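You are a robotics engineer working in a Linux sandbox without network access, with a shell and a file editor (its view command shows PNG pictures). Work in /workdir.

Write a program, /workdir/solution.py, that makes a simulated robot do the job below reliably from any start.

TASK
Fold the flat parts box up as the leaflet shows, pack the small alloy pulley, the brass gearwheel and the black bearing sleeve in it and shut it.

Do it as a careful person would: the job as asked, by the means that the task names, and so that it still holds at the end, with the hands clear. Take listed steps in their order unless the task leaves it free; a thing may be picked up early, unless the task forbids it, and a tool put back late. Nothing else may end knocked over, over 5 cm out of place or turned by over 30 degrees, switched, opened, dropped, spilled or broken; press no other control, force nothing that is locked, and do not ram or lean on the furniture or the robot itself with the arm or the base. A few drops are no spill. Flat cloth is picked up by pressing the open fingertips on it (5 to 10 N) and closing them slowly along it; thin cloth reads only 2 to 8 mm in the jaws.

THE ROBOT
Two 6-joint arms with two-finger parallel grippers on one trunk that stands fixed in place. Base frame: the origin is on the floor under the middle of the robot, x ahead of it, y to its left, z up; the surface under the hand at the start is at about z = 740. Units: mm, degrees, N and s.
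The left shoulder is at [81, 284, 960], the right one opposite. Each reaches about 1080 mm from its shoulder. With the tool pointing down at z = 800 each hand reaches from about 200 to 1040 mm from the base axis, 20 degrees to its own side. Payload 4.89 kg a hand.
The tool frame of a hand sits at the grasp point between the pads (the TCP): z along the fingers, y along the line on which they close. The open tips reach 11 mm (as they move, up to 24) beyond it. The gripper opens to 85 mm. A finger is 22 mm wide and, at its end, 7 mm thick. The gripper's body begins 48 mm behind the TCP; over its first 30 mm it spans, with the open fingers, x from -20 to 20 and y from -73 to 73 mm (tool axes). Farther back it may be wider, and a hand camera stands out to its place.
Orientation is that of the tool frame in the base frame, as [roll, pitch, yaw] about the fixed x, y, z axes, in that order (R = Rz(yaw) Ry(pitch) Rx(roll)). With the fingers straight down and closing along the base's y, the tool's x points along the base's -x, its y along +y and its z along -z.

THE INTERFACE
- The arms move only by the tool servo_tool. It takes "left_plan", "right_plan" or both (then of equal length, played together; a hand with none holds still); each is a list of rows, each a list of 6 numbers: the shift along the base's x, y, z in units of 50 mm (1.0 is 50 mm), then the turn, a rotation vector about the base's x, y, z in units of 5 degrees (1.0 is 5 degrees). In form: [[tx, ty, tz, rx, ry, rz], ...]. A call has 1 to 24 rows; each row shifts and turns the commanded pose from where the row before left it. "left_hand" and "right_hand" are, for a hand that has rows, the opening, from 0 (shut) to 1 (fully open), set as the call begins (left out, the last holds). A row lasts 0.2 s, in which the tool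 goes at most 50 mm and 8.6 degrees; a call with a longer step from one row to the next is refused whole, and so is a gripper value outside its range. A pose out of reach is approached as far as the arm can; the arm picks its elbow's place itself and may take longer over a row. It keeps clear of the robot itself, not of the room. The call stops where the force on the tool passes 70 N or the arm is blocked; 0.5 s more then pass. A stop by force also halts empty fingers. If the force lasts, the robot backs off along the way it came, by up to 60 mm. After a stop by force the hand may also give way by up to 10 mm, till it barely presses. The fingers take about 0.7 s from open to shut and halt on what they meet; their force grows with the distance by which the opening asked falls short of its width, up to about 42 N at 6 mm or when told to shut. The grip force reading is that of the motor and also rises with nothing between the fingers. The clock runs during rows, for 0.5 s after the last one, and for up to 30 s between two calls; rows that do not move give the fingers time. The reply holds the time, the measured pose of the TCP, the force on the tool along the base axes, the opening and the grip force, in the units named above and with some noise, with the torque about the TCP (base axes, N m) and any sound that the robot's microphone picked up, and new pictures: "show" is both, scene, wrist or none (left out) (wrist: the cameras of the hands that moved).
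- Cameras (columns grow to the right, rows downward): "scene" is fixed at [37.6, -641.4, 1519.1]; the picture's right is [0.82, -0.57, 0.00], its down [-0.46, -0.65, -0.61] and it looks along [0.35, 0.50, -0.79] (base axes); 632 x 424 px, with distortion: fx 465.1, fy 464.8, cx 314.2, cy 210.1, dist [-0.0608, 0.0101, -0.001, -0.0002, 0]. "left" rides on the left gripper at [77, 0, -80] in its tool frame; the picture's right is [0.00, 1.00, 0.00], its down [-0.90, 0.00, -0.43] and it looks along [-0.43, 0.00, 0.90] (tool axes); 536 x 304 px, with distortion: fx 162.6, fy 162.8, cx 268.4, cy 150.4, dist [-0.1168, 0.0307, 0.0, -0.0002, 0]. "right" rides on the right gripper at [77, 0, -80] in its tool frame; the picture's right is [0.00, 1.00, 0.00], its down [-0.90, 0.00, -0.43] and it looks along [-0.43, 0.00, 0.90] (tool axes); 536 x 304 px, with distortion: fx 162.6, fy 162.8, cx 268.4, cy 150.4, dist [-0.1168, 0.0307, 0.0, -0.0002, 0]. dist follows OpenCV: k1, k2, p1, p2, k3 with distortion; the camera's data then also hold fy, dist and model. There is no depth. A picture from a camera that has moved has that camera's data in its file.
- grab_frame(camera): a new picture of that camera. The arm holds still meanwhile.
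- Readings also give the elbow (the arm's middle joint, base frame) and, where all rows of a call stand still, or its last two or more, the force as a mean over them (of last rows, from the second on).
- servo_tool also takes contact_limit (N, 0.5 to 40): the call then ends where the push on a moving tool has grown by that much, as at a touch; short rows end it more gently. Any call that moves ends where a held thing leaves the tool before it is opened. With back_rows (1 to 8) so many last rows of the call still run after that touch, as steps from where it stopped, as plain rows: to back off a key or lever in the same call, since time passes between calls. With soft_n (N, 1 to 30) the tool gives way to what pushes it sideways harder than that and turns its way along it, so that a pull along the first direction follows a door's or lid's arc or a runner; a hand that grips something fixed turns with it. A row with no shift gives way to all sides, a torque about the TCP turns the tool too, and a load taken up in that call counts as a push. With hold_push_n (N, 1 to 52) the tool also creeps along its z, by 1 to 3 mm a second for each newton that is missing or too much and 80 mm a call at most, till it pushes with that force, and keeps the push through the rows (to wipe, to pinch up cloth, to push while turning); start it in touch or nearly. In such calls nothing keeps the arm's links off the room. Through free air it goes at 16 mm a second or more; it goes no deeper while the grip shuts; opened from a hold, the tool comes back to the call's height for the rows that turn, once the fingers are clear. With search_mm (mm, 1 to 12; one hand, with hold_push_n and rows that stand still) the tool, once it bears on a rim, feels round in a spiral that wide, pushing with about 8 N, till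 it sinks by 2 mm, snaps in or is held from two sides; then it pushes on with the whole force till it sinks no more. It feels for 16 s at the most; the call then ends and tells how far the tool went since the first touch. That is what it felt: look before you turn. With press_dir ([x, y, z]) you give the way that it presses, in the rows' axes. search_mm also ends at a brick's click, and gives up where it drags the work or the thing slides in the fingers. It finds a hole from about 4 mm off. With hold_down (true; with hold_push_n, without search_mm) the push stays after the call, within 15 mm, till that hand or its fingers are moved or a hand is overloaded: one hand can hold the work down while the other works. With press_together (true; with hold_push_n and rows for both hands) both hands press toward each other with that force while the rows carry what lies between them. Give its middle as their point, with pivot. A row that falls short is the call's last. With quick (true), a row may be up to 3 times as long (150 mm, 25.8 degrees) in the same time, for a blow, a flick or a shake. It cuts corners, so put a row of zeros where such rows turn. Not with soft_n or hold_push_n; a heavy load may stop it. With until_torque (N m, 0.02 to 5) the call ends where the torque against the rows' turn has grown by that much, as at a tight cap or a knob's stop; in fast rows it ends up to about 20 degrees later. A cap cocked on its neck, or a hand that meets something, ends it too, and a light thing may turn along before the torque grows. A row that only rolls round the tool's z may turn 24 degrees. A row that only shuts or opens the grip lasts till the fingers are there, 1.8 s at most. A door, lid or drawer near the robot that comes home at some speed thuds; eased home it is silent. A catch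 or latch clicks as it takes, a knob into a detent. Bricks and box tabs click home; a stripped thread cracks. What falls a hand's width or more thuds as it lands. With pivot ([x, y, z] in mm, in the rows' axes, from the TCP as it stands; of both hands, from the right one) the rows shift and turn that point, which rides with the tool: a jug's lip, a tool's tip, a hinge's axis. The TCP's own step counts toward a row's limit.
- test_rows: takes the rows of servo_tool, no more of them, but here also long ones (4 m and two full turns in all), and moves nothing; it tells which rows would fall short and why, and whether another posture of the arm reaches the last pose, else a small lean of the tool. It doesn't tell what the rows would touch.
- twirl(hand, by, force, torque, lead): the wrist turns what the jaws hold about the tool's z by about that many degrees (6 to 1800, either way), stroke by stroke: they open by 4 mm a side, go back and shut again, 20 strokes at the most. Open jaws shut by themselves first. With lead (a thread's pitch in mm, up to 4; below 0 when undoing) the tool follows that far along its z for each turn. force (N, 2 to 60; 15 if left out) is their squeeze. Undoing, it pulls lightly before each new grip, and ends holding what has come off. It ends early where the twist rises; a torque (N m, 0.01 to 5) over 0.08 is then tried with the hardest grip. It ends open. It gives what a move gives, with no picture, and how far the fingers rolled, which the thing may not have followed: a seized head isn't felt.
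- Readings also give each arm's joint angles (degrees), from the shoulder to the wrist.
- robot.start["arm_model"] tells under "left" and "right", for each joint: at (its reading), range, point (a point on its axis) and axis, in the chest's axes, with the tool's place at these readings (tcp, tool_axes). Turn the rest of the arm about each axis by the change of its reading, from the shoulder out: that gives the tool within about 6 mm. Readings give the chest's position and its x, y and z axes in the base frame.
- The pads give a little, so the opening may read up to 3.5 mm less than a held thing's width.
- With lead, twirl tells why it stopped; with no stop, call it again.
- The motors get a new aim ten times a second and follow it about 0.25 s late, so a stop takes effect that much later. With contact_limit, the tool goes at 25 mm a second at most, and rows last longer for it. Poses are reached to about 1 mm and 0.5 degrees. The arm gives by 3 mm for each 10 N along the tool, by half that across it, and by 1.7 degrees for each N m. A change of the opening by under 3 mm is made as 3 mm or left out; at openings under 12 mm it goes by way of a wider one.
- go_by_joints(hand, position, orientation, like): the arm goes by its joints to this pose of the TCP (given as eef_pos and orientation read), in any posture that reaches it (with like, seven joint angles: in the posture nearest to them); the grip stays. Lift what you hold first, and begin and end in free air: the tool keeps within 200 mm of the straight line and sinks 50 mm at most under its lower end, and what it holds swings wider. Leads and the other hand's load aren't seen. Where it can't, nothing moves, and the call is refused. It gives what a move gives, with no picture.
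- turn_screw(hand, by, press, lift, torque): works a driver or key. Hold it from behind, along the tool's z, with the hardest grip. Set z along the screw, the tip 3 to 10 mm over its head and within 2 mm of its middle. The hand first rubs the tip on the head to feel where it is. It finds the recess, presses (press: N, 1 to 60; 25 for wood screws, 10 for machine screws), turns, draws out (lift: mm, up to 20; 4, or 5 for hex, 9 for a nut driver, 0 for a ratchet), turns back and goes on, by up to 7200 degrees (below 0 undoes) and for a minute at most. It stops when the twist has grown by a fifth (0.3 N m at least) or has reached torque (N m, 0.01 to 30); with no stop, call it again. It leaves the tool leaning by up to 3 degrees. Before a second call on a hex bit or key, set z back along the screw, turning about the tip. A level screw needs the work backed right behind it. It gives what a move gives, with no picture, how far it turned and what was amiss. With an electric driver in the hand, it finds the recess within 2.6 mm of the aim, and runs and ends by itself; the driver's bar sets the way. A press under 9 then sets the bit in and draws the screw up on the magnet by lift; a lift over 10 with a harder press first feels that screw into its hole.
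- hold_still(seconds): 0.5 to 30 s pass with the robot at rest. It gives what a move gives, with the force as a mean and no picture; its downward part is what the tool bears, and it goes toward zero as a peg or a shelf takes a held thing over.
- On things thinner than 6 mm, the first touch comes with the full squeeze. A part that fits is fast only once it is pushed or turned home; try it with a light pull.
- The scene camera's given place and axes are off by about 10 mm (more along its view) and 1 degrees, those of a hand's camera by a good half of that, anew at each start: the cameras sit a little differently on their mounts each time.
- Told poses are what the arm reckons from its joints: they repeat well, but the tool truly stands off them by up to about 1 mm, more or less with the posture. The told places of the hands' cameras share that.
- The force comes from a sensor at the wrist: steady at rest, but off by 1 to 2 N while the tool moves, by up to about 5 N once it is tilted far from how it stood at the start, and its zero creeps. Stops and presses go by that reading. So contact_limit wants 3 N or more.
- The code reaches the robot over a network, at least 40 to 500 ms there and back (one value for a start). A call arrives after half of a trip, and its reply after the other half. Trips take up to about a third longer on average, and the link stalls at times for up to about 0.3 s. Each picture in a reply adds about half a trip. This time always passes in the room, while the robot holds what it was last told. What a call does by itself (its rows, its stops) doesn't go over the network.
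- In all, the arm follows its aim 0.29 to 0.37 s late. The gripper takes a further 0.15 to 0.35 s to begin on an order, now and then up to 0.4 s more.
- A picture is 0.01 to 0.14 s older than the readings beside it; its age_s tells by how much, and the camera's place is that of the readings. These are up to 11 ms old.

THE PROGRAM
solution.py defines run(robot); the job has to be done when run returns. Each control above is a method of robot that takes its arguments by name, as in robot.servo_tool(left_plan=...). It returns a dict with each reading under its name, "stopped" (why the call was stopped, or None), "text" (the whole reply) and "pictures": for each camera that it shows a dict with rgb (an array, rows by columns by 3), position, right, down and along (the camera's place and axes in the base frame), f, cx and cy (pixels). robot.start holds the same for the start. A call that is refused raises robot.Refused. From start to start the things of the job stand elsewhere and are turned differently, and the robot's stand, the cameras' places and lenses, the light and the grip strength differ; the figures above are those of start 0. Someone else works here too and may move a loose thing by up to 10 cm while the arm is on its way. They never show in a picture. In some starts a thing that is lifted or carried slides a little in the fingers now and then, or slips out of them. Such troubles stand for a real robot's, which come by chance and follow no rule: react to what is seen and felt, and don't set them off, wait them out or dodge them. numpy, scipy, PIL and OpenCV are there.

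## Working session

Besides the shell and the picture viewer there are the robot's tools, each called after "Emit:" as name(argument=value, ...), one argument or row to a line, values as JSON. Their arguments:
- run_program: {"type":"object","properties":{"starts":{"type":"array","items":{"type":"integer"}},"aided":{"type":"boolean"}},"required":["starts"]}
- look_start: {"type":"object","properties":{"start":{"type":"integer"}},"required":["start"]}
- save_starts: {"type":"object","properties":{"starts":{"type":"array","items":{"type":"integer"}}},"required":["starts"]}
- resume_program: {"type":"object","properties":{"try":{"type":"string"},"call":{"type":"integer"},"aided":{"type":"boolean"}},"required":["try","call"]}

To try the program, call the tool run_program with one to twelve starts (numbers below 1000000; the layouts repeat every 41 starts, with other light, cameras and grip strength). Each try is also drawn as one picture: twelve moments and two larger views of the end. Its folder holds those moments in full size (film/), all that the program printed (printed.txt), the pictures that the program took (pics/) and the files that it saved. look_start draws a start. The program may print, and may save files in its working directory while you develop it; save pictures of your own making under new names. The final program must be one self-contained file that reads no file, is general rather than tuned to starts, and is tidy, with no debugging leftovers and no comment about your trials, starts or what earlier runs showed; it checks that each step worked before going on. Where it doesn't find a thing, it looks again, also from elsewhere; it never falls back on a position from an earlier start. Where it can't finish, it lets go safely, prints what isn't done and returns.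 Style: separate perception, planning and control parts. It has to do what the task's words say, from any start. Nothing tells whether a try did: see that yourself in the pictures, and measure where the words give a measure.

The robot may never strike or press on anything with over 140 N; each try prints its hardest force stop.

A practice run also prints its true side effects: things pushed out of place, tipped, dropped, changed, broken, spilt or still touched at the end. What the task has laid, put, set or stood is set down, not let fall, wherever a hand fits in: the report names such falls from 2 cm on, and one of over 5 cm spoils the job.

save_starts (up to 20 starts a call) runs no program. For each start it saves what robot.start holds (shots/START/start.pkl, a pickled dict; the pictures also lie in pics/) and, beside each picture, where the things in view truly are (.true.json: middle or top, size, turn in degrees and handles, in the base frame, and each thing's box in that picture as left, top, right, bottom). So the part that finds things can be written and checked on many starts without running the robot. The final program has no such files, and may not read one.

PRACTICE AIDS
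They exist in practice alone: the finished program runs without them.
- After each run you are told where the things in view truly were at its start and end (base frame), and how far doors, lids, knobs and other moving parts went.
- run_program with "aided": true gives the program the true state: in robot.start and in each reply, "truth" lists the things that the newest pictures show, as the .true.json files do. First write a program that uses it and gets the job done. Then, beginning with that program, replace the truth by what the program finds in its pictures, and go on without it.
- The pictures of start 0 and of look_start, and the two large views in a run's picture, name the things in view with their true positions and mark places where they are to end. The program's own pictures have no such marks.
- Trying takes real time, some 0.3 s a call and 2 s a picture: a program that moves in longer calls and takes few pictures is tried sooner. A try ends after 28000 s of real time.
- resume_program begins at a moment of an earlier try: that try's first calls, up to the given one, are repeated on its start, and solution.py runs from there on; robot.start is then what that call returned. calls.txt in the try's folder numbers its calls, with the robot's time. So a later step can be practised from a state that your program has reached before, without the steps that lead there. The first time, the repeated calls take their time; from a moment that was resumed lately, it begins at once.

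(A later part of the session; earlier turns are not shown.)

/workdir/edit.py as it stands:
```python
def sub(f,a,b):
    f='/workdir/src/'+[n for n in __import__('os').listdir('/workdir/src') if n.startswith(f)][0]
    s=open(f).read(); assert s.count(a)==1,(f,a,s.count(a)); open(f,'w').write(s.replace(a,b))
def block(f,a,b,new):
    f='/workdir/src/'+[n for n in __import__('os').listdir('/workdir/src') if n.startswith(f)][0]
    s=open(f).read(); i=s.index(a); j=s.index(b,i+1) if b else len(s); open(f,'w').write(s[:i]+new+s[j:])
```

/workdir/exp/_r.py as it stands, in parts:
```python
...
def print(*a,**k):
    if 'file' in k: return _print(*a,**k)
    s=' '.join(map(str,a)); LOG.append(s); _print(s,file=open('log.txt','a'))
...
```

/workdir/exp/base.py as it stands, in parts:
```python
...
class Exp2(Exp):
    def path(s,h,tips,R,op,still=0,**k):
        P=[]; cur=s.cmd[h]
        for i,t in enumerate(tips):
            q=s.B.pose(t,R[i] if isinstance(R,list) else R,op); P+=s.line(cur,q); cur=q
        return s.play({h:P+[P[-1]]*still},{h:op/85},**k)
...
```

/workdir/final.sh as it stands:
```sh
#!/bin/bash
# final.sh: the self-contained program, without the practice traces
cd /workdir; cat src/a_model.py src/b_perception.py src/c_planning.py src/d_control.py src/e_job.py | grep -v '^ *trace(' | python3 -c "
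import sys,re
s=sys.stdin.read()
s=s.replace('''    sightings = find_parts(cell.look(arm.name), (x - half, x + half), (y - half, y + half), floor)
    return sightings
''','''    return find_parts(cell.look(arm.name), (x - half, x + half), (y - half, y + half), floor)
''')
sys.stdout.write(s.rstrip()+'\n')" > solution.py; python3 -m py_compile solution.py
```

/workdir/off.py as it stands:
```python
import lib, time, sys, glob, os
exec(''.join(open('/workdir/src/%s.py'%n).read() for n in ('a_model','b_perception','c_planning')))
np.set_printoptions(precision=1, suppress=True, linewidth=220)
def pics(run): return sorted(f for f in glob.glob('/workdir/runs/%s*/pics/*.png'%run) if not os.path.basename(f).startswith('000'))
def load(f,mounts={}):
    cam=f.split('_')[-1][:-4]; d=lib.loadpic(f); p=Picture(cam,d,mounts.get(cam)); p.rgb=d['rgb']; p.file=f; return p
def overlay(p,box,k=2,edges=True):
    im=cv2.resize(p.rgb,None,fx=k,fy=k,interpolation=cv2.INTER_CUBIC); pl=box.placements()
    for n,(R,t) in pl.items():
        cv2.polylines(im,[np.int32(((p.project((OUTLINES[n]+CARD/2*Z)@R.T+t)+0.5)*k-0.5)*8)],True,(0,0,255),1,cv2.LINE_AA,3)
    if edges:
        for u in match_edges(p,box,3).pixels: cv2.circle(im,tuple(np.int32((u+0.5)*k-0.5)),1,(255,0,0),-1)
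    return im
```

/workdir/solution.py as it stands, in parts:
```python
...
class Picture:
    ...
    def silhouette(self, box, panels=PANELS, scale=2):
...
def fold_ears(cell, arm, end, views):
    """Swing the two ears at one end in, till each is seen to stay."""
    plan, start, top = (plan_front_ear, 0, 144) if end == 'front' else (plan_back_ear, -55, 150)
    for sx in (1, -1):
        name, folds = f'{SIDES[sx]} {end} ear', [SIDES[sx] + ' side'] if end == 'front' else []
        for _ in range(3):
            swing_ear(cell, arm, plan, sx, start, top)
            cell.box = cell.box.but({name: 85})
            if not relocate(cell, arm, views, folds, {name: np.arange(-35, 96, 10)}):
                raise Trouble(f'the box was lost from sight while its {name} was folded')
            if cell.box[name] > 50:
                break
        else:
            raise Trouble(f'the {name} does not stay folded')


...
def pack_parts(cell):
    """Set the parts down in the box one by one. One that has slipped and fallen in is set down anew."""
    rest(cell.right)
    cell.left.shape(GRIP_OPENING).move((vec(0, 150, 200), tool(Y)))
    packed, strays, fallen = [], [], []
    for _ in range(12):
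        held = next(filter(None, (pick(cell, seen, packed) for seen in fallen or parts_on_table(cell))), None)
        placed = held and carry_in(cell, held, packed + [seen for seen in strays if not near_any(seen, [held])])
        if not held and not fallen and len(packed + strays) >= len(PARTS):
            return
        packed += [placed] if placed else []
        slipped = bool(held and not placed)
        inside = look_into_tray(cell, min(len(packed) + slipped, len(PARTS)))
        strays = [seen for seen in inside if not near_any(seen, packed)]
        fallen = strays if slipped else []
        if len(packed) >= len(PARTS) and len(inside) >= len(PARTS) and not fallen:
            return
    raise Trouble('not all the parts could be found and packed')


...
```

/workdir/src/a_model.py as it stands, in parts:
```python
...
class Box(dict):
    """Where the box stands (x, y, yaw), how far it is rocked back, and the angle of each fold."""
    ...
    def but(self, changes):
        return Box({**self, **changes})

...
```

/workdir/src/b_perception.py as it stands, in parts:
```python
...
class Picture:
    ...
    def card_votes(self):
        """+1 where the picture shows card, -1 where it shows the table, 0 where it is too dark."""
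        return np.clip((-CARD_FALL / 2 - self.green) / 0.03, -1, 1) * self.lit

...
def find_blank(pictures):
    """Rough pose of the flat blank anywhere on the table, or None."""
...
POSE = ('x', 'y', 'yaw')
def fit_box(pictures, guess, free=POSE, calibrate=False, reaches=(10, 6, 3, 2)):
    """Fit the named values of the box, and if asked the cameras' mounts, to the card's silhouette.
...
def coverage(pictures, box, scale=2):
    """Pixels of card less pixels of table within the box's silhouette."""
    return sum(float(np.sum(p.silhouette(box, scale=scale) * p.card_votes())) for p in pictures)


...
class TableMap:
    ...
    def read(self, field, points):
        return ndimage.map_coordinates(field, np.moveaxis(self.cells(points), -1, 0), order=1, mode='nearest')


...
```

```bash
cd /workdir && ls runs/079_start2085/pics | tail -12 && cat > tq5.py <<'EOF'
exec(open('off.py').read())
fs=pics('079_start2085')
P=[load(f) for f in fs[:7]]
fit=fit_box(P,find_blank(P),calibrate=True,reaches=(14,8,4,2,2)); M=fit.mounts
LOCKED_FRONT = {'front wall': 89.5, 'wall top': 84, 'inner wall': 96, 'near side': 89.4, 'far side': 89.4,'near front ear': 89.5, 'far front ear': 89.5}
box=Box(x=438,y=-255,yaw=6).but(LOCKED_FRONT).but({'near back ear':-32,'far back ear':85})
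ims=[]
for f in fs[-4:]:
    p=load(f,M); ft=fit_box([p],box)
    A=np.arange(-35,96,10)
    sc=np.array([coverage([p],ft.box.but({'far back ear':a})) for a in A])
    print(os.path.basename(f),[round(ft.box[n],1) for n in POSE],round(ft.agreement,2),(sc-sc.max()).round())
    v=np.uint8((p.card_votes()+1)*127)
    ims.append(np.hstack([overlay(p,ft.box,2,False)[:420,230:850],cv2.resize(np.dstack([v]*3),None,fx=2,fy=2)[:420,230:850]]))
cv2.imwrite('v/m.png',np.vstack(ims[:3])[...,::-1])
EOF
python3 tq5.py
```

```text
161_left.json
161_left.png
222_left.json
222_left.png
236_right.json
236_right.png
241_right.json
241_right.png
247_right.json
247_right.png
252_right.json
252_right.png
236_right.png [np.float64(437.9), np.float64(-255.8), np.float64(6.4)] 0.82 [   0. -205. -440. -628. -691. -731. -802. -816. -816. -816. -817. -817. -817. -817.]
241_right.png [np.float64(438.6), np.float64(-255.8), np.float64(6.3)] 0.84 [-285. -272. -242. -195.  -82.  -22.    0.   -9.   -9.   -9.   -9.   -9.   -9.   -9.]
247_right.png [np.float64(439.4), np.float64(-255.9), np.float64(6.1)] 0.86 [-256. -247. -206. -174.  -76.  -28.    0.   -5.   -5.   -5.   -5.   -5.   -5.   -5.]
252_right.png [np.float64(438.7), np.float64(-255.7), np.float64(6.2)] 0.86 [-248. -233. -199. -151.  -72.  -16.    0.   -8.   -9.   -9.   -9.  -10.  -10.  -10.]
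```

View /workdir/v/m.png

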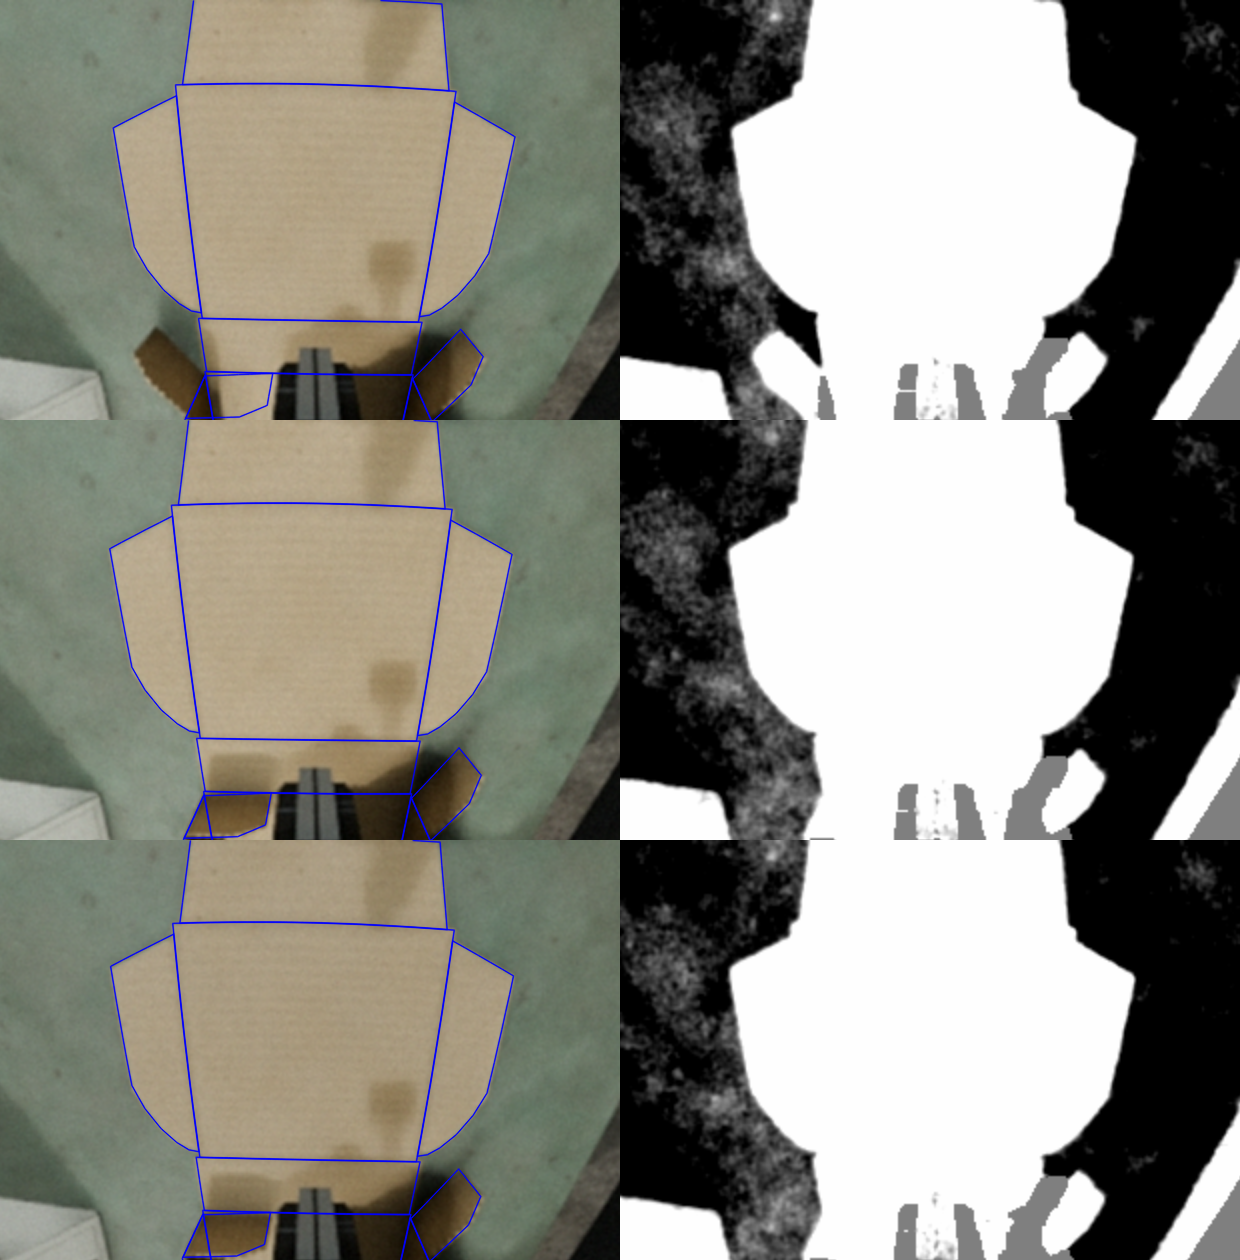

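```bash
cd /workdir && cat > tq6.py <<'EOF'
exec(open('off.py').read())
import re
LOCKED_FRONT = {'front wall': 89.5, 'wall top': 84, 'inner wall': 96, 'near side': 89.4, 'far side': 89.4,'near front ear': 89.5, 'far front ear': 89.5}
runs=sorted(d for d in os.listdir('runs') if d[:3] in ('077','078','079'))
A=np.arange(-35,96,10)
for run in runs[int(sys.argv[1])::2]:
    fs=pics(run); cams=''.join(f.split('_')[-1][0] for f in fs)
    m=re.match(r'((?:rrrrlll(?:lr)?(?=rrrrlll))*)rrrrlll',cams)
    i=m.end()
    if i>=len(fs)-3: continue
    print(run[9:],len(m.group(1))//9,re.sub(r'(l+|r+)',lambda k:'%s%d '%(k.group()[0],len(k.group())),cams[i:]))
    P=[load(f) for f in fs[i-7:i]]
    fit=fit_box(P,find_blank(P),calibrate=True,reaches=(14,8,4,2,2)); M=fit.mounts
    j=i+cams[i:].index('r')
    S={'near side':90,'far side':90,'near back ear':-32,'far back ear':-32,'near front ear':-32,'far front ear':85}
    out=[]
    for k,name,st,free in ((j-3,'far front ear',S,('far side',)),(j-2,'near front ear',{**S,'near front ear':85},('near side',)),(j+1,'far back ear',{**S,**LOCKED_FRONT,'far back ear':85},()),(j+2,'near back ear',{**S,**LOCKED_FRONT,'far back ear':85,'near back ear':85},())):
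        p=load(fs[k],M); ft=fit_box([p],fit.box.but(st),POSE+free)
        sc=np.array([coverage([p],ft.box.but({name:a})) for a in A]); sc-=sc[-2]
        out.append('%.2f %s'%(ft.agreement,' '.join('%d'%v for v in sc[[0,3,4,5,6,7,8]])))
    print('     ',' | '.join(out))
EOF
(OMP_NUM_THREADS=1 python3 tq6.py 0 > /tmp/a.txt &  OMP_NUM_THREADS=1 python3 tq6.py 1 > /tmp/b.txt; wait); cat /tmp/a.txt /tmp/b.txt
```

```text
1025 2 l6 r11 l19 r1 
      0.83 -991 -785 -540 -302 -141 -45 -2 | 0.85 -1004 -762 -509 -279 -121 -35 -2 | 0.89 -915 -629 -371 -162 -29 0 0 | 0.85 -542 -189 -23 1 0 0 0
1031 4 l6 r9 l15 r1 
      0.76 -1216 -994 -696 -402 -185 -63 0 | 0.73 -1322 -1121 -834 -534 -287 -124 -28 | 0.66 -907 -612 -381 -164 -31 0 0 | 0.62 -836 -542 -332 -120 -6 0 0
1043 1 l6 r9 l16 r1 
      0.84 -848 -638 -421 -208 -81 -11 -1 | 0.87 -984 -772 -529 -303 -134 -43 -1 | 0.75 -832 -553 -329 -128 -15 0 0 | 0.72 -777 -483 -263 -71 0 0 0
1047 2 l6 r9 l16 r1 
      0.77 -1070 -841 -562 -296 -118 -29 0 | 0.89 -1168 -968 -688 -418 -199 -80 -6 | 0.67 -903 -598 -366 -152 -21 0 0 | 0.65 -649 -358 -156 -18 1 0 0
1061 1 l7 r10 l19 r1 
      0.88 -955 -745 -508 -282 -129 -37 0 | 0.89 -949 -733 -500 -269 -117 -36 -2 | 0.84 -883 -592 -360 -153 -29 0 0 | 0.83 -441 -149 -34 1 0 0 0
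1062 1 l6 r10 l15 r1 
      0.90 -882 -656 -429 -223 -95 -21 0 | 0.86 -902 -690 -458 -234 -91 -16 0 | 0.83 -845 -544 -312 -121 -8 -1 -1 | 0.83 -442 -180 -57 0 0 0 0
2070 1 l6 r9 l15 r1 
      0.83 -950 -737 -495 -263 -112 -25 -1 | 0.90 -1018 -819 -581 -354 -176 -62 -3 | 0.72 -904 -620 -399 -184 -43 -1 -1 | 0.74 -586 -261 -85 -3 0 0 0
2075 2 l6 r10 l16 r1 
      0.83 -1018 -805 -550 -311 -141 -48 -2 | 0.94 -1017 -793 -539 -299 -135 -47 -1 | 0.72 -874 -587 -356 -152 -22 0 0 | 0.73 -681 -352 -139 -7 0 0 0
2077 2 l7 r10 l25 r1 
      0.93 -993 -792 -550 -315 -149 -52 0 | 0.80 -1012 -790 -541 -306 -144 -47 0 | 0.98 -670 -452 -245 -91 -6 0 0 | 0.95 -466 -224 -81 -5 0 0 0
2082 2 l6 r9 l23 r1 
      0.82 -891 -718 -484 -258 -111 -33 -1 | 0.97 -982 -799 -560 -327 -157 -59 -4 | 0.65 -895 -584 -337 -138 -16 0 0 | 0.64 -869 -563 -333 -119 -16 -1 -2
2088 2 l6 r9 l15 r1 
      0.95 -798 -645 -425 -228 -86 -17 0 | 0.90 -943 -737 -503 -274 -125 -36 -2 | 0.88 -783 -490 -274 -103 -6 0 0 | 0.88 -616 -315 -96 -5 0 0 0
2090 2 l6 r10 l15 r1 
      0.85 -1060 -844 -587 -336 -157 -52 -1 | 0.77 -1035 -821 -572 -328 -151 -53 -3 | 0.93 -767 -470 -241 -76 -1 0 0 | 0.94 -528 -231 -62 0 0 0 0
1026 1 l6 r10 l23 r1 
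      0.87 -1165 -929 -635 -355 -160 -50 -1 | 0.85 -1244 -1036 -763 -479 -250 -97 -8 | 0.67 -877 -589 -364 -159 -24 0 0 | 0.67 -696 -393 -175 -25 0 0 0
1034 3 l6 r11 l18 r1 
      0.94 -953 -756 -523 -292 -132 -40 0 | 0.95 -947 -742 -506 -279 -122 -41 -2 | 0.90 -812 -540 -330 -137 -18 -1 0 | 0.86 -424 -132 -25 0 0 0 0
1044 1 l7 r9 l17 r1 
      0.87 -863 -686 -457 -245 -96 -21 2 | 0.74 -940 -761 -542 -318 -159 -58 -3 | 0.67 -874 -614 -405 -186 -43 -1 -1 | 0.75 -804 -501 -297 -88 -9 -1 -1
1059 1 l7 r10 l16 r1 
      0.87 -959 -792 -549 -313 -143 -50 -1 | 0.83 -1019 -845 -599 -363 -186 -76 -11 | 0.92 -804 -526 -292 -109 -5 0 0 | 0.92 -564 -237 -62 -2 0 0 0
2069 1 l6 r9 l15 r1 
      0.85 -928 -706 -461 -229 -85 -13 0 | 0.84 -1074 -858 -605 -362 -172 -59 -3 | 0.89 -841 -556 -320 -129 -16 0 0 | 0.87 -828 -518 -295 -90 -6 0 0
2073 2 l6 r9 l20 r1 
      0.88 -878 -653 -420 -212 -82 -11 0 | 0.91 -927 -715 -489 -271 -124 -39 0 | 0.77 -891 -590 -353 -148 -23 0 0 | 0.70 -760 -460 -232 -41 2 1 0
2076 2 l6 r11 l18 r1 
      0.80 -837 -611 -382 -172 -56 -3 0 | 0.94 -881 -661 -436 -237 -110 -31 -1 | 0.88 -860 -575 -346 -157 -33 0 0 | 0.92 -383 -159 -46 0 0 0 0
2080 2 l6 r9 l15 r1 
      0.84 -985 -770 -523 -289 -123 -35 -1 | 0.88 -1042 -841 -597 -349 -164 -56 -2 | 0.71 -835 -542 -320 -125 -8 0 0 | 0.69 -681 -353 -139 -8 0 0 0
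2085 2 l8 r4 
      0.77 -995 -809 -568 -333 -158 -48 1 | 0.87 -1003 -783 -540 -297 -128 -33 0 | 0.83 -275 -185 -72 -14 8 0 0 | 0.85 692 193 133 49 7 0 0
2089 2 l6 r9 l14 r1 
      0.85 -967 -776 -536 -294 -128 -33 0 | 0.86 -1039 -823 -578 -329 -156 -54 -3 | 0.81 -865 -572 -333 -128 -8 0 0 | 0.71 -510 -185 -47 0 0 0 0
```

```bash
cd /workdir && python3 - <<'EOF'
from edit import *
sub('e_','''    """Swing the two ears at one end in, till each is seen to stay."""
    plan, start, top = (plan_front_ear, 0, 144) if end == 'front' else (plan_back_ear, -55, 150)
''','''    """Swing the two ears at one end in, till each is seen to stay.

    Only up to the angle `sticks_out` does an ear show beside the box's silhouette.
    """
    plan, start, top, sticks_out = (plan_front_ear, 0, 144, 15) if end == 'front' else (plan_back_ear, -55, 150, -5)
''')
sub('e_','{name: np.arange(-35, 96, 10)}','{name: [*range(-35, sticks_out + 1, 10), 85]}')
sub('e_','''            if cell.box[name] > 50:''','''            if cell.box[name] > sticks_out:''')
sub('e_','''        slipped = bool(held and not placed)
''','''        slipped = bool(held and not placed)
        if slipped:
            print('A part slipped out of the fingers; it is sought and taken up again.')
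''')
EOF
./final.sh; diff solution.py bak/final_078.py; python3 - <<'EOF'
import glob,os,json
for run in ('079_start2085','079_start2070','079_start2077','079_start2082'):
    print(run,' '.join(os.path.basename(f)[:5].replace('_','') for f in sorted(glob.glob('/workdir/runs/%s/pics/*.png'%run))[3:]))
EOF
```

```text
1135,1139c1135,1136
<     """Swing the two ears at one end in, till each is seen to stay.
< 
<     Only up to the angle `sticks_out` does an ear show beside the box's silhouette.
<     """
<     plan, start, top, sticks_out = (plan_front_ear, 0, 144, 15) if end == 'front' else (plan_back_ear, -55, 150, -5)
---
>     """Swing the two ears at one end in, till each is seen to stay."""
>     plan, start, top = (plan_front_ear, 0, 144) if end == 'front' else (plan_back_ear, -55, 150)
1145c1142
<             if not relocate(cell, arm, views, folds, {name: [*range(-35, sticks_out + 1, 10), 85]}):
---
>             if not relocate(cell, arm, views, folds, {name: np.arange(-35, 96, 10)}):
1147c1144
<             if cell.box[name] > sticks_out:
---
>             if cell.box[name] > 50:
1440,1441d1436
<         if slipped:
<             print('A part slipped out of the fingers; it is sought and taken up again.')
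079_start2085 003r 006r 008r 011r 015l 017l 020l 025l 026r 041r 043r 046r 048r 052l 055l 057l 063l 064r 076r 078r 080r 083r 087l 089l 091l 104l 121l 138l 143l 149l 155l 161l 222l 236r 241r 247r 252r
079_start2070 003r 006r 008r 011r 014l 017l 019l 025l 026r 039r 041r 044r 046r 050l 053l 055l 070l 088l 105l 111l 117l 179l 192r 198r 203r 218r 233r 249r 264r 279r 291r 295l 298l 300l 309l 311l 313l 316l 318l 327l 329l 331l 334l 336l 346l 348l 369r
079_start2077 003r 006r 008r 011r 014l 017l 019l 025l 026r 042r 045r 047r 050r 053l 056l 058l 064l 065r 077r 079r 081r 084r 087l 090l 092l 104l 121l 138l 144l 150l 156l 220l 235r 240r 246r 260r 275r 290r 306r 308r 323r 335r 339l 341l 343l 345l 356l 358l 360l 362l 364l 366l 377l 379l 381l 383l 385l 387l 396l 398l 400l 402l 404l 406l 408l 419l 421l 441r
079_start2082 003r 006r 008r 011r 015l 017l 020l 025l 026r 041r 043r 046r 048r 052l 055l 057l 063l 064r 076r 079r 081r 083r 087l 089l 092l 105l 122l 139l 144l 150l 211l 224r 230r 235r 250r 265r 280r 295r 310r 322r 327l 329l 331l 340l 342l 345l 347l 349l 357l 359l 361l 363l 365l 368l 370l 379l 381l 383l 385l 387l 390l 400l 402l 422r
```

```bash
cd /workdir && python3 - <<'EOF'
from edit import *
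sub('e_',"'A part slipped out of the fingers; it is sought and taken up again.'","'A part slipped, or could not be set down; it is sought and taken up again.'")
EOF
./final.sh; md5sum solution.py; cp solution.py bak/final_080.py; cp -r src bak/src_080
```

```text
67f57a5982915ca5a8b87a4aa2b569e2  solution.py
```

Emit:
run_program(
  starts=[2085,3077,3078,3079,3080,3082,3083,3085,3086,3087,3088,3089],
)

```text
start 2085: the program ran to its end; ended at 866 s after 365 calls; force stops 0; side effects: none; picture: runs/080_start2085/film.png
truly, at the start (base frame, mm): flat parts box middle [385.0, -102.0, 741.0], turned -177.0 degrees; small alloy pulley middle [633.0, 227.0, 748.0], turned -46.0 degrees; flat parts box inside top [386.0, -103.0, 743.0], turned -177.0 degrees; brass gearwheel middle [466.0, 208.0, 748.0], turned 133.0 degrees; black bearing sleeve middle [372.0, 157.0, 748.0], turned -91.0 degrees; leaflet middle [734.0, -104.0, 873.0], turned -90.0 degrees; flat parts box left back ear middle [509.0, -208.0, 741.0], turned to 0.0 degrees (shut 90.0, open 0.0); flat parts box left lid wing middle [505.0, -320.0, 741.0], turned to 0.0 degrees (shut 90.0, open 0.0); flat parts box left side middle [503.0, -95.0, 741.0], turned to 0.0 degrees (shut 90.0, open 0.0); flat parts box back wall middle [391.0, -215.0, 741.0], turned to -0.0 degrees (shut 90.0, open 0.0); flat parts box left front ear middle [497.0, 17.0, 741.0], turned to -0.0 degrees (shut 90.0, open 0.0); flat parts box lid middle [397.0, -323.0, 741.0], turned to 0.0 degrees (shut 90.0, open 0.0); flat parts box inner wall middle [377.0, 71.0, 741.0], turned to -0.0 degrees (shut 90.0, open 0.0); flat parts box lid flap middle [402.0, -426.0, 741.0], turned to 0.0 degrees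 (shut 90.0, open 0.0)
truly, at the end (base frame, mm): flat parts box middle [439.0, -258.0, 741.0], turned -174.0 degrees; small alloy pulley middle [478.0, -269.0, 751.0], turned -45.0 degrees; flat parts box inside top [439.0, -260.0, 743.0], turned -174.0 degrees; brass gearwheel middle [437.0, -224.0, 751.0], turned 43.0 degrees; black bearing sleeve middle [401.0, -276.0, 751.0], turned -91.0 degrees; flat parts box back wall middle [448.0, -345.0, 768.0], turned to 87.6 degrees (shut 90.0, open 0.0); flat parts box left back ear middle [510.0, -335.0, 768.0], turned to 89.4 degrees (shut 90.0, open 0.0); flat parts box right back ear middle [385.0, -348.0, 768.0], turned to 89.5 degrees (shut 90.0, open 0.0); flat parts box lid middle [440.0, -265.0, 795.0], turned to 91.8 degrees (shut 90.0, open 0.0); flat parts box left lid wing middle [524.0, -253.0, 775.0], turned to 96.0 degrees (shut 90.0, open 0.0); flat parts box left side middle [530.0, -249.0, 768.0], turned to 89.2 degrees (shut 90.0, open 0.0); flat parts box right lid wing middle [355.0, -270.0, 775.0], turned to 97.3 degrees (shut 90.0, open 0.0); flat parts box right side middle [348.0, -268.0, 768.0], turned to 89.4 degrees (shut 90.0, open 0.0)
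truly, parts that move: flat parts box left back ear turns from 90 (shut) to 0 (open) degrees: 0 at the start, -70.7 to 153.6 on the way, 89.4 at the end; flat parts box left lid wing turns from 90 (shut) to 0 (open) degrees: 0 at the start, 0 to 163.9 on the way, 96 at the end; flat parts box left side turns from 90 (shut) to 0 (open) degrees: 0 at the start, 0 to 158.6 on the way, 89.2 at the end; flat parts box back wall turns from 90 (shut) to 0 (open) degrees: -0 at the start, -0 to 90.5 on the way, 87.6 at the end; flat parts box left front ear turns from 90 (shut) to 0 (open) degrees: -0 at the start, -70.7 to 144 on the way, 89.6 at the end; flat parts box lid turns from 90 (shut) to 0 (open) degrees: 0 at the start, -1.2 to 91.8 on the way, 91.8 at the end; flat parts box inner wall turns from 90 (shut) to 0 (open) degrees: -0 at the start, -0 to 127.8 on the way, 92 at the end; flat parts box lid flap turns from 90 (shut) to 0 (open) degrees: 0 at the start, -0.1 to 117.6 on the way, 87.9 at the end
The box is folded, packed and shut.

start 3077: the program ran to its end; ended at 805 s after 351 calls; force stops 0; side effects: none; picture: runs/080_start3077/film.png
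truly, at the start (base frame, mm): flat parts box middle [472.0, -100.0, 741.0], turned -166.0 degrees; small alloy pulley middle [338.0, 254.0, 748.0], turned -161.0 degrees; flat parts box inside top [473.0, -102.0, 743.0], turned -166.0 degrees; brass gearwheel middle [675.0, 173.0, 748.0], turned 120.0 degrees; black bearing sleeve middle [505.0, 265.0, 748.0], turned -24.0 degrees; flat parts box back wall middle [499.0, -210.0, 741.0], turned to -0.0 degrees (shut 90.0, open 0.0); flat parts box left back ear middle [613.0, -182.0, 741.0], turned to 0.0 degrees (shut 90.0, open 0.0); flat parts box left side middle [587.0, -72.0, 741.0], turned to 0.0 degrees (shut 90.0, open 0.0); flat parts box lid middle [524.0, -315.0, 741.0], turned to 0.0 degrees (shut 90.0, open 0.0); flat parts box left lid wing middle [629.0, -293.0, 741.0], turned to 0.0 degrees (shut 90.0, open 0.0); flat parts box right back ear middle [384.0, -237.0, 741.0], turned to 0.0 degrees (shut 90.0, open 0.0); leaflet middle [822.0, -156.0, 873.0], turned -96.0 degrees; flat parts box right side middle [357.0, -128.0, 741.0], turned to 0.0 degrees (shut 90.0, open 0.0); flat parts box front wall middle [446.0, 10.0, 741.0], turned to -0.0 degrees (shut 90.0, open 0.0); flat parts box right lid wing middle [420.0, -344.0, 741.0], turned to 0.0 degrees (shut 90.0, open 0.0); flat parts box left front ear middle [561.0, 37.0, 741.0], turned to -0.0 degrees (shut 90.0, open 0.0)
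truly, at the end (base frame, mm): flat parts box middle [448.0, -246.0, 741.0], turned -173.0 degrees; small alloy pulley middle [489.0, -257.0, 751.0], turned -159.0 degrees; flat parts box inside top [448.0, -248.0, 743.0], turned -173.0 degrees; brass gearwheel middle [413.0, -265.0, 751.0], turned 121.0 degrees; black bearing sleeve middle [444.0, -211.0, 751.0], turned -114.0 degrees; flat parts box back wall middle [458.0, -333.0, 768.0], turned to 87.6 degrees (shut 90.0, open 0.0); flat parts box left back ear middle [520.0, -321.0, 768.0], turned to 89.4 degrees (shut 90.0, open 0.0); flat parts box right back ear middle [396.0, -336.0, 768.0], turned to 89.4 degrees (shut 90.0, open 0.0); flat parts box lid middle [449.0, -253.0, 796.0], turned to 91.4 degrees (shut 90.0, open 0.0); flat parts box left lid wing middle [532.0, -239.0, 775.0], turned to 96.0 degrees (shut 90.0, open 0.0); flat parts box left side middle [539.0, -235.0, 768.0], turned to 89.3 degrees (shut 90.0, open 0.0); flat parts box right lid wing middle [364.0, -260.0, 775.0], turned to 96.8 degrees (shut 90.0, open 0.0)
truly, parts that move: flat parts box back wall turns from 90 (shut) to 0 (open) degrees: -0 at the start, -0 to 90.5 on the way, 87.6 at the end; flat parts box left back ear turns from 90 (shut) to 0 (open) degrees: 0 at the start, -70.4 to 153.8 on the way, 89.4 at the end; flat parts box left side turns from 90 (shut) to 0 (open) degrees: 0 at the start, 0 to 158.5 on the way, 89.3 at the end; flat parts box lid turns from 90 (shut) to 0 (open) degrees: 0 at the start, -1.2 to 91.4 on the way, 91.4 at the end; flat parts box left lid wing turns from 90 (shut) to 0 (open) degrees: 0 at the start, 0 to 164.2 on the way, 96 at the end; flat parts box right back ear turns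 from 90 (shut) to 0 (open) degrees: 0 at the start, -65.2 to 146.7 on the way, 89.4 at the end; flat parts box right side turns from 90 (shut) to 0 (open) degrees: 0 at the start, 0 to 156.9 on the way, 89.2 at the end; flat parts box front wall turns from 90 (shut) to 0 (open) degrees: -0 at the start, -0.1 to 90.5 on the way, 89.5 at the end
A part slipped, or could not be set down; it is sought and taken up again.
The box is folded, packed and shut.

start 3078: the program ran to its end; ended at 693 s after 325 calls; force stops 0; side effects: none; picture: runs/080_start3078/film.png
truly, at the start (base frame, mm): flat parts box middle [390.0, -171.0, 741.0], turned 177.0 degrees; small alloy pulley middle [605.0, 58.0, 748.0], turned 81.0 degrees; flat parts box inside top [390.0, -173.0, 743.0], turned 177.0 degrees; brass gearwheel middle [320.0, 83.0, 748.0], turned -104.0 degrees; black bearing sleeve middle [410.0, 152.0, 748.0], turned 72.0 degrees; flat parts box left back ear middle [501.0, -291.0, 741.0], turned to 0.0 degrees (shut 90.0, open 0.0); flat parts box left side middle [508.0, -178.0, 741.0], turned to 0.0 degrees (shut 90.0, open 0.0); flat parts box left lid wing middle [484.0, -402.0, 741.0], turned to 0.0 degrees (shut 90.0, open 0.0); flat parts box back wall middle [383.0, -284.0, 741.0], turned to -0.0 degrees (shut 90.0, open 0.0); flat parts box left front ear middle [515.0, -66.0, 741.0], turned to -0.0 degrees (shut 90.0, open 0.0); flat parts box inner wall middle [400.0, 1.0, 741.0], turned to -0.0 degrees (shut 90.0, open 0.0); flat parts box lid middle [377.0, -392.0, 741.0], turned to 0.0 degrees (shut 90.0, open 0.0); flat parts box front wall middle [397.0, -58.0, 741.0], turned to -0.0 degrees (shut 90.0, open 0.0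); flat parts box wall top middle [399.0, -28.0, 741.0], turned to -0.0 degrees (shut 90.0, open 0.0); leaflet middle [848.0, -121.0, 873.0], turned -87.0 degrees; flat parts box right back ear middle [266.0, -277.0, 741.0], turned to 0.0 degrees (shut 90.0, open 0.0)
truly, at the end (base frame, mm): flat parts box middle [438.0, -255.0, 741.0], turned -175.0 degrees; small alloy pulley middle [403.0, -273.0, 751.0], turned 80.0 degrees; flat parts box inside top [438.0, -257.0, 743.0], turned -175.0 degrees; brass gearwheel middle [477.0, -266.0, 751.0], turned -104.0 degrees; black bearing sleeve middle [435.0, -228.0, 751.0], turned -16.0 degrees; flat parts box left back ear middle [507.0, -333.0, 768.0], turned to 89.4 degrees (shut 90.0, open 0.0); flat parts box back wall middle [446.0, -343.0, 768.0], turned to 87.6 degrees (shut 90.0, open 0.0); flat parts box right back ear middle [383.0, -344.0, 768.0], turned to 89.4 degrees (shut 90.0, open 0.0); flat parts box lid middle [438.0, -263.0, 795.0], turned to 91.8 degrees (shut 90.0, open 0.0); flat parts box left lid wing middle [522.0, -251.0, 775.0], turned to 95.9 degrees (shut 90.0, open 0.0); flat parts box left side middle [529.0, -247.0, 768.0], turned to 89.3 degrees (shut 90.0, open 0.0); flat parts box right lid wing middle [353.0, -267.0, 775.0], turned to 96.2 degrees (shut 90.0, open 0.0)
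truly, parts that move: flat parts box left back ear turns from 90 (shut) to 0 (open) degrees: 0 at the start, -68.2 to 152.7 on the way, 89.4 at the end; flat parts box left side turns from 90 (shut) to 0 (open) degrees: 0 at the start, 0 to 157.8 on the way, 89.3 at the end; flat parts box left lid wing turns from 90 (shut) to 0 (open) degrees: 0 at the start, 0 to 164.1 on the way, 95.9 at the end; flat parts box back wall turns from 90 (shut) to 0 (open) degrees: -0 at the start, -0 to 90.5 on the way, 87.6 at the end; flat parts box left front ear turns from 90 (shut) to 0 (open) degrees: -0 at the start, -68.2 to 144 on the way, 89.6 at the end; flat parts box inner wall turns from 90 (shut) to 0 (open) degrees: -0 at the start, -0 to 124.8 on the way, 91.3 at the end; flat parts box lid turns from 90 (shut) to 0 (open) degrees: 0 at the start, -1.2 to 91.8 on the way, 91.8 at the end; flat parts box front wall turns from 90 (shut) to 0 (open) degrees: -0 at the start, -0.1 to 90.5 on the way, 89.5 at the end
The box is folded, packed and shut.

start 3079: the program ran to its end; ended at 775 s after 362 calls; force stops 0; side effects: none; picture: runs/080_start3079/film.png
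truly, at the start (base frame, mm): flat parts box middle [408.0, -106.0, 741.0], turned 175.0 degrees; small alloy pulley middle [357.0, 327.0, 748.0], turned 175.0 degrees; flat parts box inside top [408.0, -108.0, 743.0], turned 175.0 degrees; brass gearwheel middle [361.0, 160.0, 748.0], turned 13.0 degrees; black bearing sleeve middle [470.0, 213.0, 748.0], turned 116.0 degrees; leaflet middle [764.0, -112.0, 873.0], turned -81.0 degrees; flat parts box left side middle [526.0, -117.0, 741.0], turned to 0.0 degrees (shut 90.0, open 0.0); flat parts box left back ear middle [515.0, -229.0, 741.0], turned to 0.0 degrees (shut 90.0, open 0.0); flat parts box left front ear middle [536.0, -5.0, 741.0], turned to -0.0 degrees (shut 90.0, open 0.0); flat parts box inner wall middle [424.0, 66.0, 741.0], turned to -0.0 degrees (shut 90.0, open 0.0); flat parts box back wall middle [397.0, -219.0, 741.0], turned to -0.0 degrees (shut 90.0, open 0.0); flat parts box left lid wing middle [494.0, -340.0, 741.0], turned to 0.0 degrees (shut 90.0, open 0.0); flat parts box front wall middle [419.0, 7.0, 741.0], turned to -0.0 degrees (shut 90.0, open 0.0); flat parts box wall top middle [422.0, 36.0, 741.0], turned to -0.0 degrees (shut 90.0, open 0.0); flat parts box lid middle [387.0, -326.0, 741.0], turned to 0.0 degrees (shut 90.0, open 0.0); flat parts box right side middle [290.0, -95.0, 741.0], turned to 0.0 degrees (shut 90.0, open 0.0)
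truly, at the end (base frame, mm): flat parts box middle [441.0, -262.0, 741.0], turned -174.0 degrees; small alloy pulley middle [480.0, -272.0, 751.0], turned 175.0 degrees; flat parts box inside top [442.0, -263.0, 743.0], turned -174.0 degrees; brass gearwheel middle [404.0, -280.0, 751.0], turned 13.0 degrees; black bearing sleeve middle [438.0, -226.0, 751.0], turned 25.0 degrees; flat parts box back wall middle [450.0, -349.0, 768.0], turned to 87.6 degrees (shut 90.0, open 0.0); flat parts box left back ear middle [512.0, -338.0, 768.0], turned to 89.4 degrees (shut 90.0, open 0.0); flat parts box right back ear middle [388.0, -351.0, 768.0], turned to 89.5 degrees (shut 90.0, open 0.0); flat parts box lid middle [442.0, -269.0, 796.0], turned to 91.4 degrees (shut 90.0, open 0.0); flat parts box left lid wing middle [527.0, -257.0, 775.0], turned to 95.1 degrees (shut 90.0, open 0.0); flat parts box left side middle [533.0, -252.0, 768.0], turned to 89.3 degrees (shut 90.0, open 0.0); flat parts box right lid wing middle [357.0, -274.0, 775.0], turned to 95.9 degrees (shut 90.0, open 0.0); flat parts box right side middle [350.0, -271.0, 768.0], turned to 89.5 degrees (shut 90.0, open 0.0)
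truly, parts that move: flat parts box left side turns from 90 (shut) to 0 (open) degrees: 0 at the start, 0 to 158.4 on the way, 89.3 at the end; flat parts box left back ear turns from 90 (shut) to 0 (open) degrees: 0 at the start, -70.1 to 150.1 on the way, 89.4 at the end; flat parts box left front ear turns from 90 (shut) to 0 (open) degrees: -0 at the start, -70.1 to 141.9 on the way, 89.6 at the end; flat parts box inner wall turns from 90 (shut) to 0 (open) degrees: -0 at the start, -0 to 124.1 on the way, 91.7 at the end; flat parts box back wall turns from 90 (shut) to 0 (open) degrees: -0 at the start, -0 to 90.5 on the way, 87.6 at the end; flat parts box left lid wing turns from 90 (shut) to 0 (open) degrees: 0 at the start, 0 to 162.9 on the way, 95.1 at the end; flat parts box front wall turns from 90 (shut) to 0 (open) degrees: -0 at the start, -0.1 to 90.6 on the way, 89.5 at the end; flat parts box wall top turns from 90 (shut) to 0 (open) degrees: -0 at the start, -0.3 to 91.3 on the way, 87.5 at the end
The box is folded, packed and shut.

start 3080: the program ran to its end; ended at 830 s after 401 calls; force stops 0; side effects: none; picture: runs/080_start3080/film.png
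truly, at the start (base frame, mm): flat parts box middle [471.0, -59.0, 741.0], turned 157.0 degrees; small alloy pulley middle [374.0, 250.0, 748.0], turned -16.0 degrees; flat parts box inside top [470.0, -61.0, 743.0], turned 157.0 degrees; brass gearwheel middle [625.0, 236.0, 748.0], turned 33.0 degrees; black bearing sleeve middle [331.0, 327.0, 748.0], turned 119.0 degrees; leaflet middle [753.0, -118.0, 873.0], turned -94.0 degrees; flat parts box left side middle [580.0, -106.0, 741.0], turned to 0.0 degrees (shut 90.0, open 0.0); flat parts box left back ear middle [535.0, -209.0, 741.0], turned to 0.0 degrees (shut 90.0, open 0.0); flat parts box left front ear middle [624.0, -3.0, 741.0], turned to -0.0 degrees (shut 90.0, open 0.0); flat parts box back wall middle [426.0, -163.0, 741.0], turned to -0.0 degrees (shut 90.0, open 0.0); flat parts box front wall middle [516.0, 45.0, 741.0], turned to -0.0 degrees (shut 90.0, open 0.0); flat parts box wall top middle [528.0, 72.0, 741.0], turned to -0.0 degrees (shut 90.0, open 0.0); flat parts box inner wall middle [540.0, 99.0, 741.0], turned to -0.0 degrees (shut 90.0, open 0.0); flat parts box right side middle [363.0, -12.0, 741.0], turned to 0.0 degrees (shut 90.0, open 0.0); flat parts box left lid wing middle [481.0, -308.0, 741.0], turned to 0.0 degrees (shut 90.0, open 0.0); flat parts box lid middle [383.0, -262.0, 741.0], turned to 0.0 degrees (shut 90.0, open 0.0)
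truly, at the end (base frame, mm): flat parts box middle [442.0, -262.0, 741.0], turned -174.0 degrees; small alloy pulley middle [406.0, -281.0, 751.0], turned -8.0 degrees; flat parts box inside top [442.0, -264.0, 743.0], turned -174.0 degrees; brass gearwheel middle [482.0, -273.0, 751.0], turned 32.0 degrees; black bearing sleeve middle [441.0, -235.0, 751.0], turned 28.0 degrees; flat parts box back wall middle [451.0, -349.0, 768.0], turned to 87.6 degrees (shut 90.0, open 0.0); flat parts box left back ear middle [512.0, -339.0, 768.0], turned to 89.4 degrees (shut 90.0, open 0.0); flat parts box right back ear middle [388.0, -351.0, 768.0], turned to 89.4 degrees (shut 90.0, open 0.0); flat parts box lid middle [443.0, -269.0, 796.0], turned to 91.6 degrees (shut 90.0, open 0.0); flat parts box left lid wing middle [527.0, -257.0, 775.0], turned to 95.6 degrees (shut 90.0, open 0.0); flat parts box left side middle [533.0, -253.0, 768.0], turned to 89.3 degrees (shut 90.0, open 0.0); flat parts box right lid wing middle [358.0, -274.0, 775.0], turned to 96.8 degrees (shut 90.0, open 0.0); flat parts box right side middle [350.0, -271.0, 768.0], turned to 89.2 degrees (shut 90.0, open 0.0)
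truly, parts that move: flat parts box left side turns from 90 (shut) to 0 (open) degrees: 0 at the start, 0 to 158 on the way, 89.3 at the end; flat parts box left back ear turns from 90 (shut) to 0 (open) degrees: 0 at the start, -68.6 to 152.6 on the way, 89.4 at the end; flat parts box left front ear turns from 90 (shut) to 0 (open) degrees: -0 at the start, -68.7 to 143.6 on the way, 89.6 at the end; flat parts box back wall turns from 90 (shut) to 0 (open) degrees: -0 at the start, -0 to 90.5 on the way, 87.6 at the end; flat parts box front wall turns from 90 (shut) to 0 (open) degrees: -0 at the start, -0.1 to 90.6 on the way, 89.5 at the end; flat parts box wall top turns from 90 (shut) to 0 (open) degrees: -0 at the start, -0.3 to 91.4 on the way, 87.9 at the end; flat parts box inner wall turns from 90 (shut) to 0 (open) degrees: -0 at the start, -0 to 126 on the way, 91.3 at the end; flat parts box right side turns from 90 (shut) to 0 (open) degrees: 0 at the start, 0 to 157.7 on the way, 89.2 at the end
A part slipped, or could not be set down; it is sought and taken up again.
A part slipped, or could not be set down; it is sought and taken up again.
The box is folded, packed and shut.

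start 3082: the program ran to its end; ended at 799 s after 324 calls; force stops 0; side effects: none; picture: runs/080_start3082/film.png
truly, at the start (base frame, mm): flat parts box middle [494.0, -112.0, 741.0], turned 148.0 degrees; small alloy pulley middle [433.0, 150.0, 748.0], turned -80.0 degrees; flat parts box inside top [493.0, -114.0, 743.0], turned 148.0 degrees; brass gearwheel middle [512.0, 130.0, 748.0], turned -119.0 degrees; black bearing sleeve middle [665.0, 75.0, 748.0], turned 3.0 degrees; flat parts box left side middle [594.0, -176.0, 741.0], turned to 0.0 degrees (shut 90.0, open 0.0); flat parts box left back ear middle [533.0, -270.0, 741.0], turned to 0.0 degrees (shut 90.0, open 0.0); flat parts box back wall middle [433.0, -208.0, 741.0], turned to -0.0 degrees (shut 90.0, open 0.0); flat parts box left front ear middle [654.0, -81.0, 741.0], turned to -0.0 degrees (shut 90.0, open 0.0); flat parts box front wall middle [555.0, -17.0, 741.0], turned to -0.0 degrees (shut 90.0, open 0.0); flat parts box wall top middle [571.0, 9.0, 741.0], turned to -0.0 degrees (shut 90.0, open 0.0); flat parts box inner wall middle [587.0, 33.0, 741.0], turned to -0.0 degrees (shut 90.0, open 0.0); flat parts box right side middle [394.0, -49.0, 741.0], turned to 0.0 degrees (shut 90.0, open 0.0); flat parts box right back ear middle [334.0, -144.0, 741.0], turned to 0.0 degrees (shut 90.0, open 0.0); flat parts box right front ear middle [455.0, 46.0, 741.0], turned to -0.0 degrees (shut 90.0, open 0.0); flat parts box left lid wing middle [464.0, -360.0, 741.0], turned to 0.0 degrees (shut 90.0, open 0.0)
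truly, at the end (base frame, mm): flat parts box middle [487.0, -240.0, 741.0], turned 179.0 degrees; small alloy pulley middle [449.0, -253.0, 751.0], turned -80.0 degrees; flat parts box inside top [487.0, -242.0, 743.0], turned 179.0 degrees; brass gearwheel middle [526.0, -255.0, 751.0], turned -119.0 degrees; black bearing sleeve middle [490.0, -204.0, 751.0], turned -87.0 degrees; flat parts box back wall middle [485.0, -328.0, 768.0], turned to 87.6 degrees (shut 90.0, open 0.0); flat parts box left back ear middle [548.0, -325.0, 768.0], turned to 89.4 degrees (shut 90.0, open 0.0); flat parts box right back ear middle [423.0, -322.0, 768.0], turned to 89.4 degrees (shut 90.0, open 0.0); flat parts box lid middle [487.0, -247.0, 796.0], turned to 91.6 degrees (shut 90.0, open 0.0); flat parts box left lid wing middle [572.0, -246.0, 775.0], turned to 96.5 degrees (shut 90.0, open 0.0); flat parts box left side middle [579.0, -242.0, 768.0], turned to 89.2 degrees (shut 90.0, open 0.0); flat parts box right lid wing middle [403.0, -242.0, 775.0], turned to 96.4 degrees (shut 90.0, open 0.0)
truly, parts that move: flat parts box left side turns from 90 (shut) to 0 (open) degrees: 0 at the start, 0 to 157.9 on the way, 89.2 at the end; flat parts box left back ear turns from 90 (shut) to 0 (open) degrees: 0 at the start, -68.5 to 152.7 on the way, 89.4 at the end; flat parts box back wall turns from 90 (shut) to 0 (open) degrees: -0 at the start, -0 to 90.5 on the way, 87.6 at the end; flat parts box left front ear turns from 90 (shut) to 0 (open) degrees: -0 at the start, -68.5 to 145.7 on the way, 89.6 at the end; flat parts box front wall turns from 90 (shut) to 0 (open) degrees: -0 at the start, -0.1 to 90.5 on the way, 89.5 at the end; flat parts box wall top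 turns from 90 (shut) to 0 (open) degrees: -0 at the start, -0.3 to 91.5 on the way, 87.3 at the end; flat parts box inner wall turns from 90 (shut) to 0 (open) degrees: -0 at the start, -0 to 130.2 on the way, 91.9 at the end; flat parts box right side turns from 90 (shut) to 0 (open) degrees: 0 at the start, 0 to 156.9 on the way, 89.3 at the end
The box is folded, packed and shut.

start 3083: the program ran to its end; ended at 860 s after 345 calls; force stops 0; side effects: none; picture: runs/080_start3083/film.png
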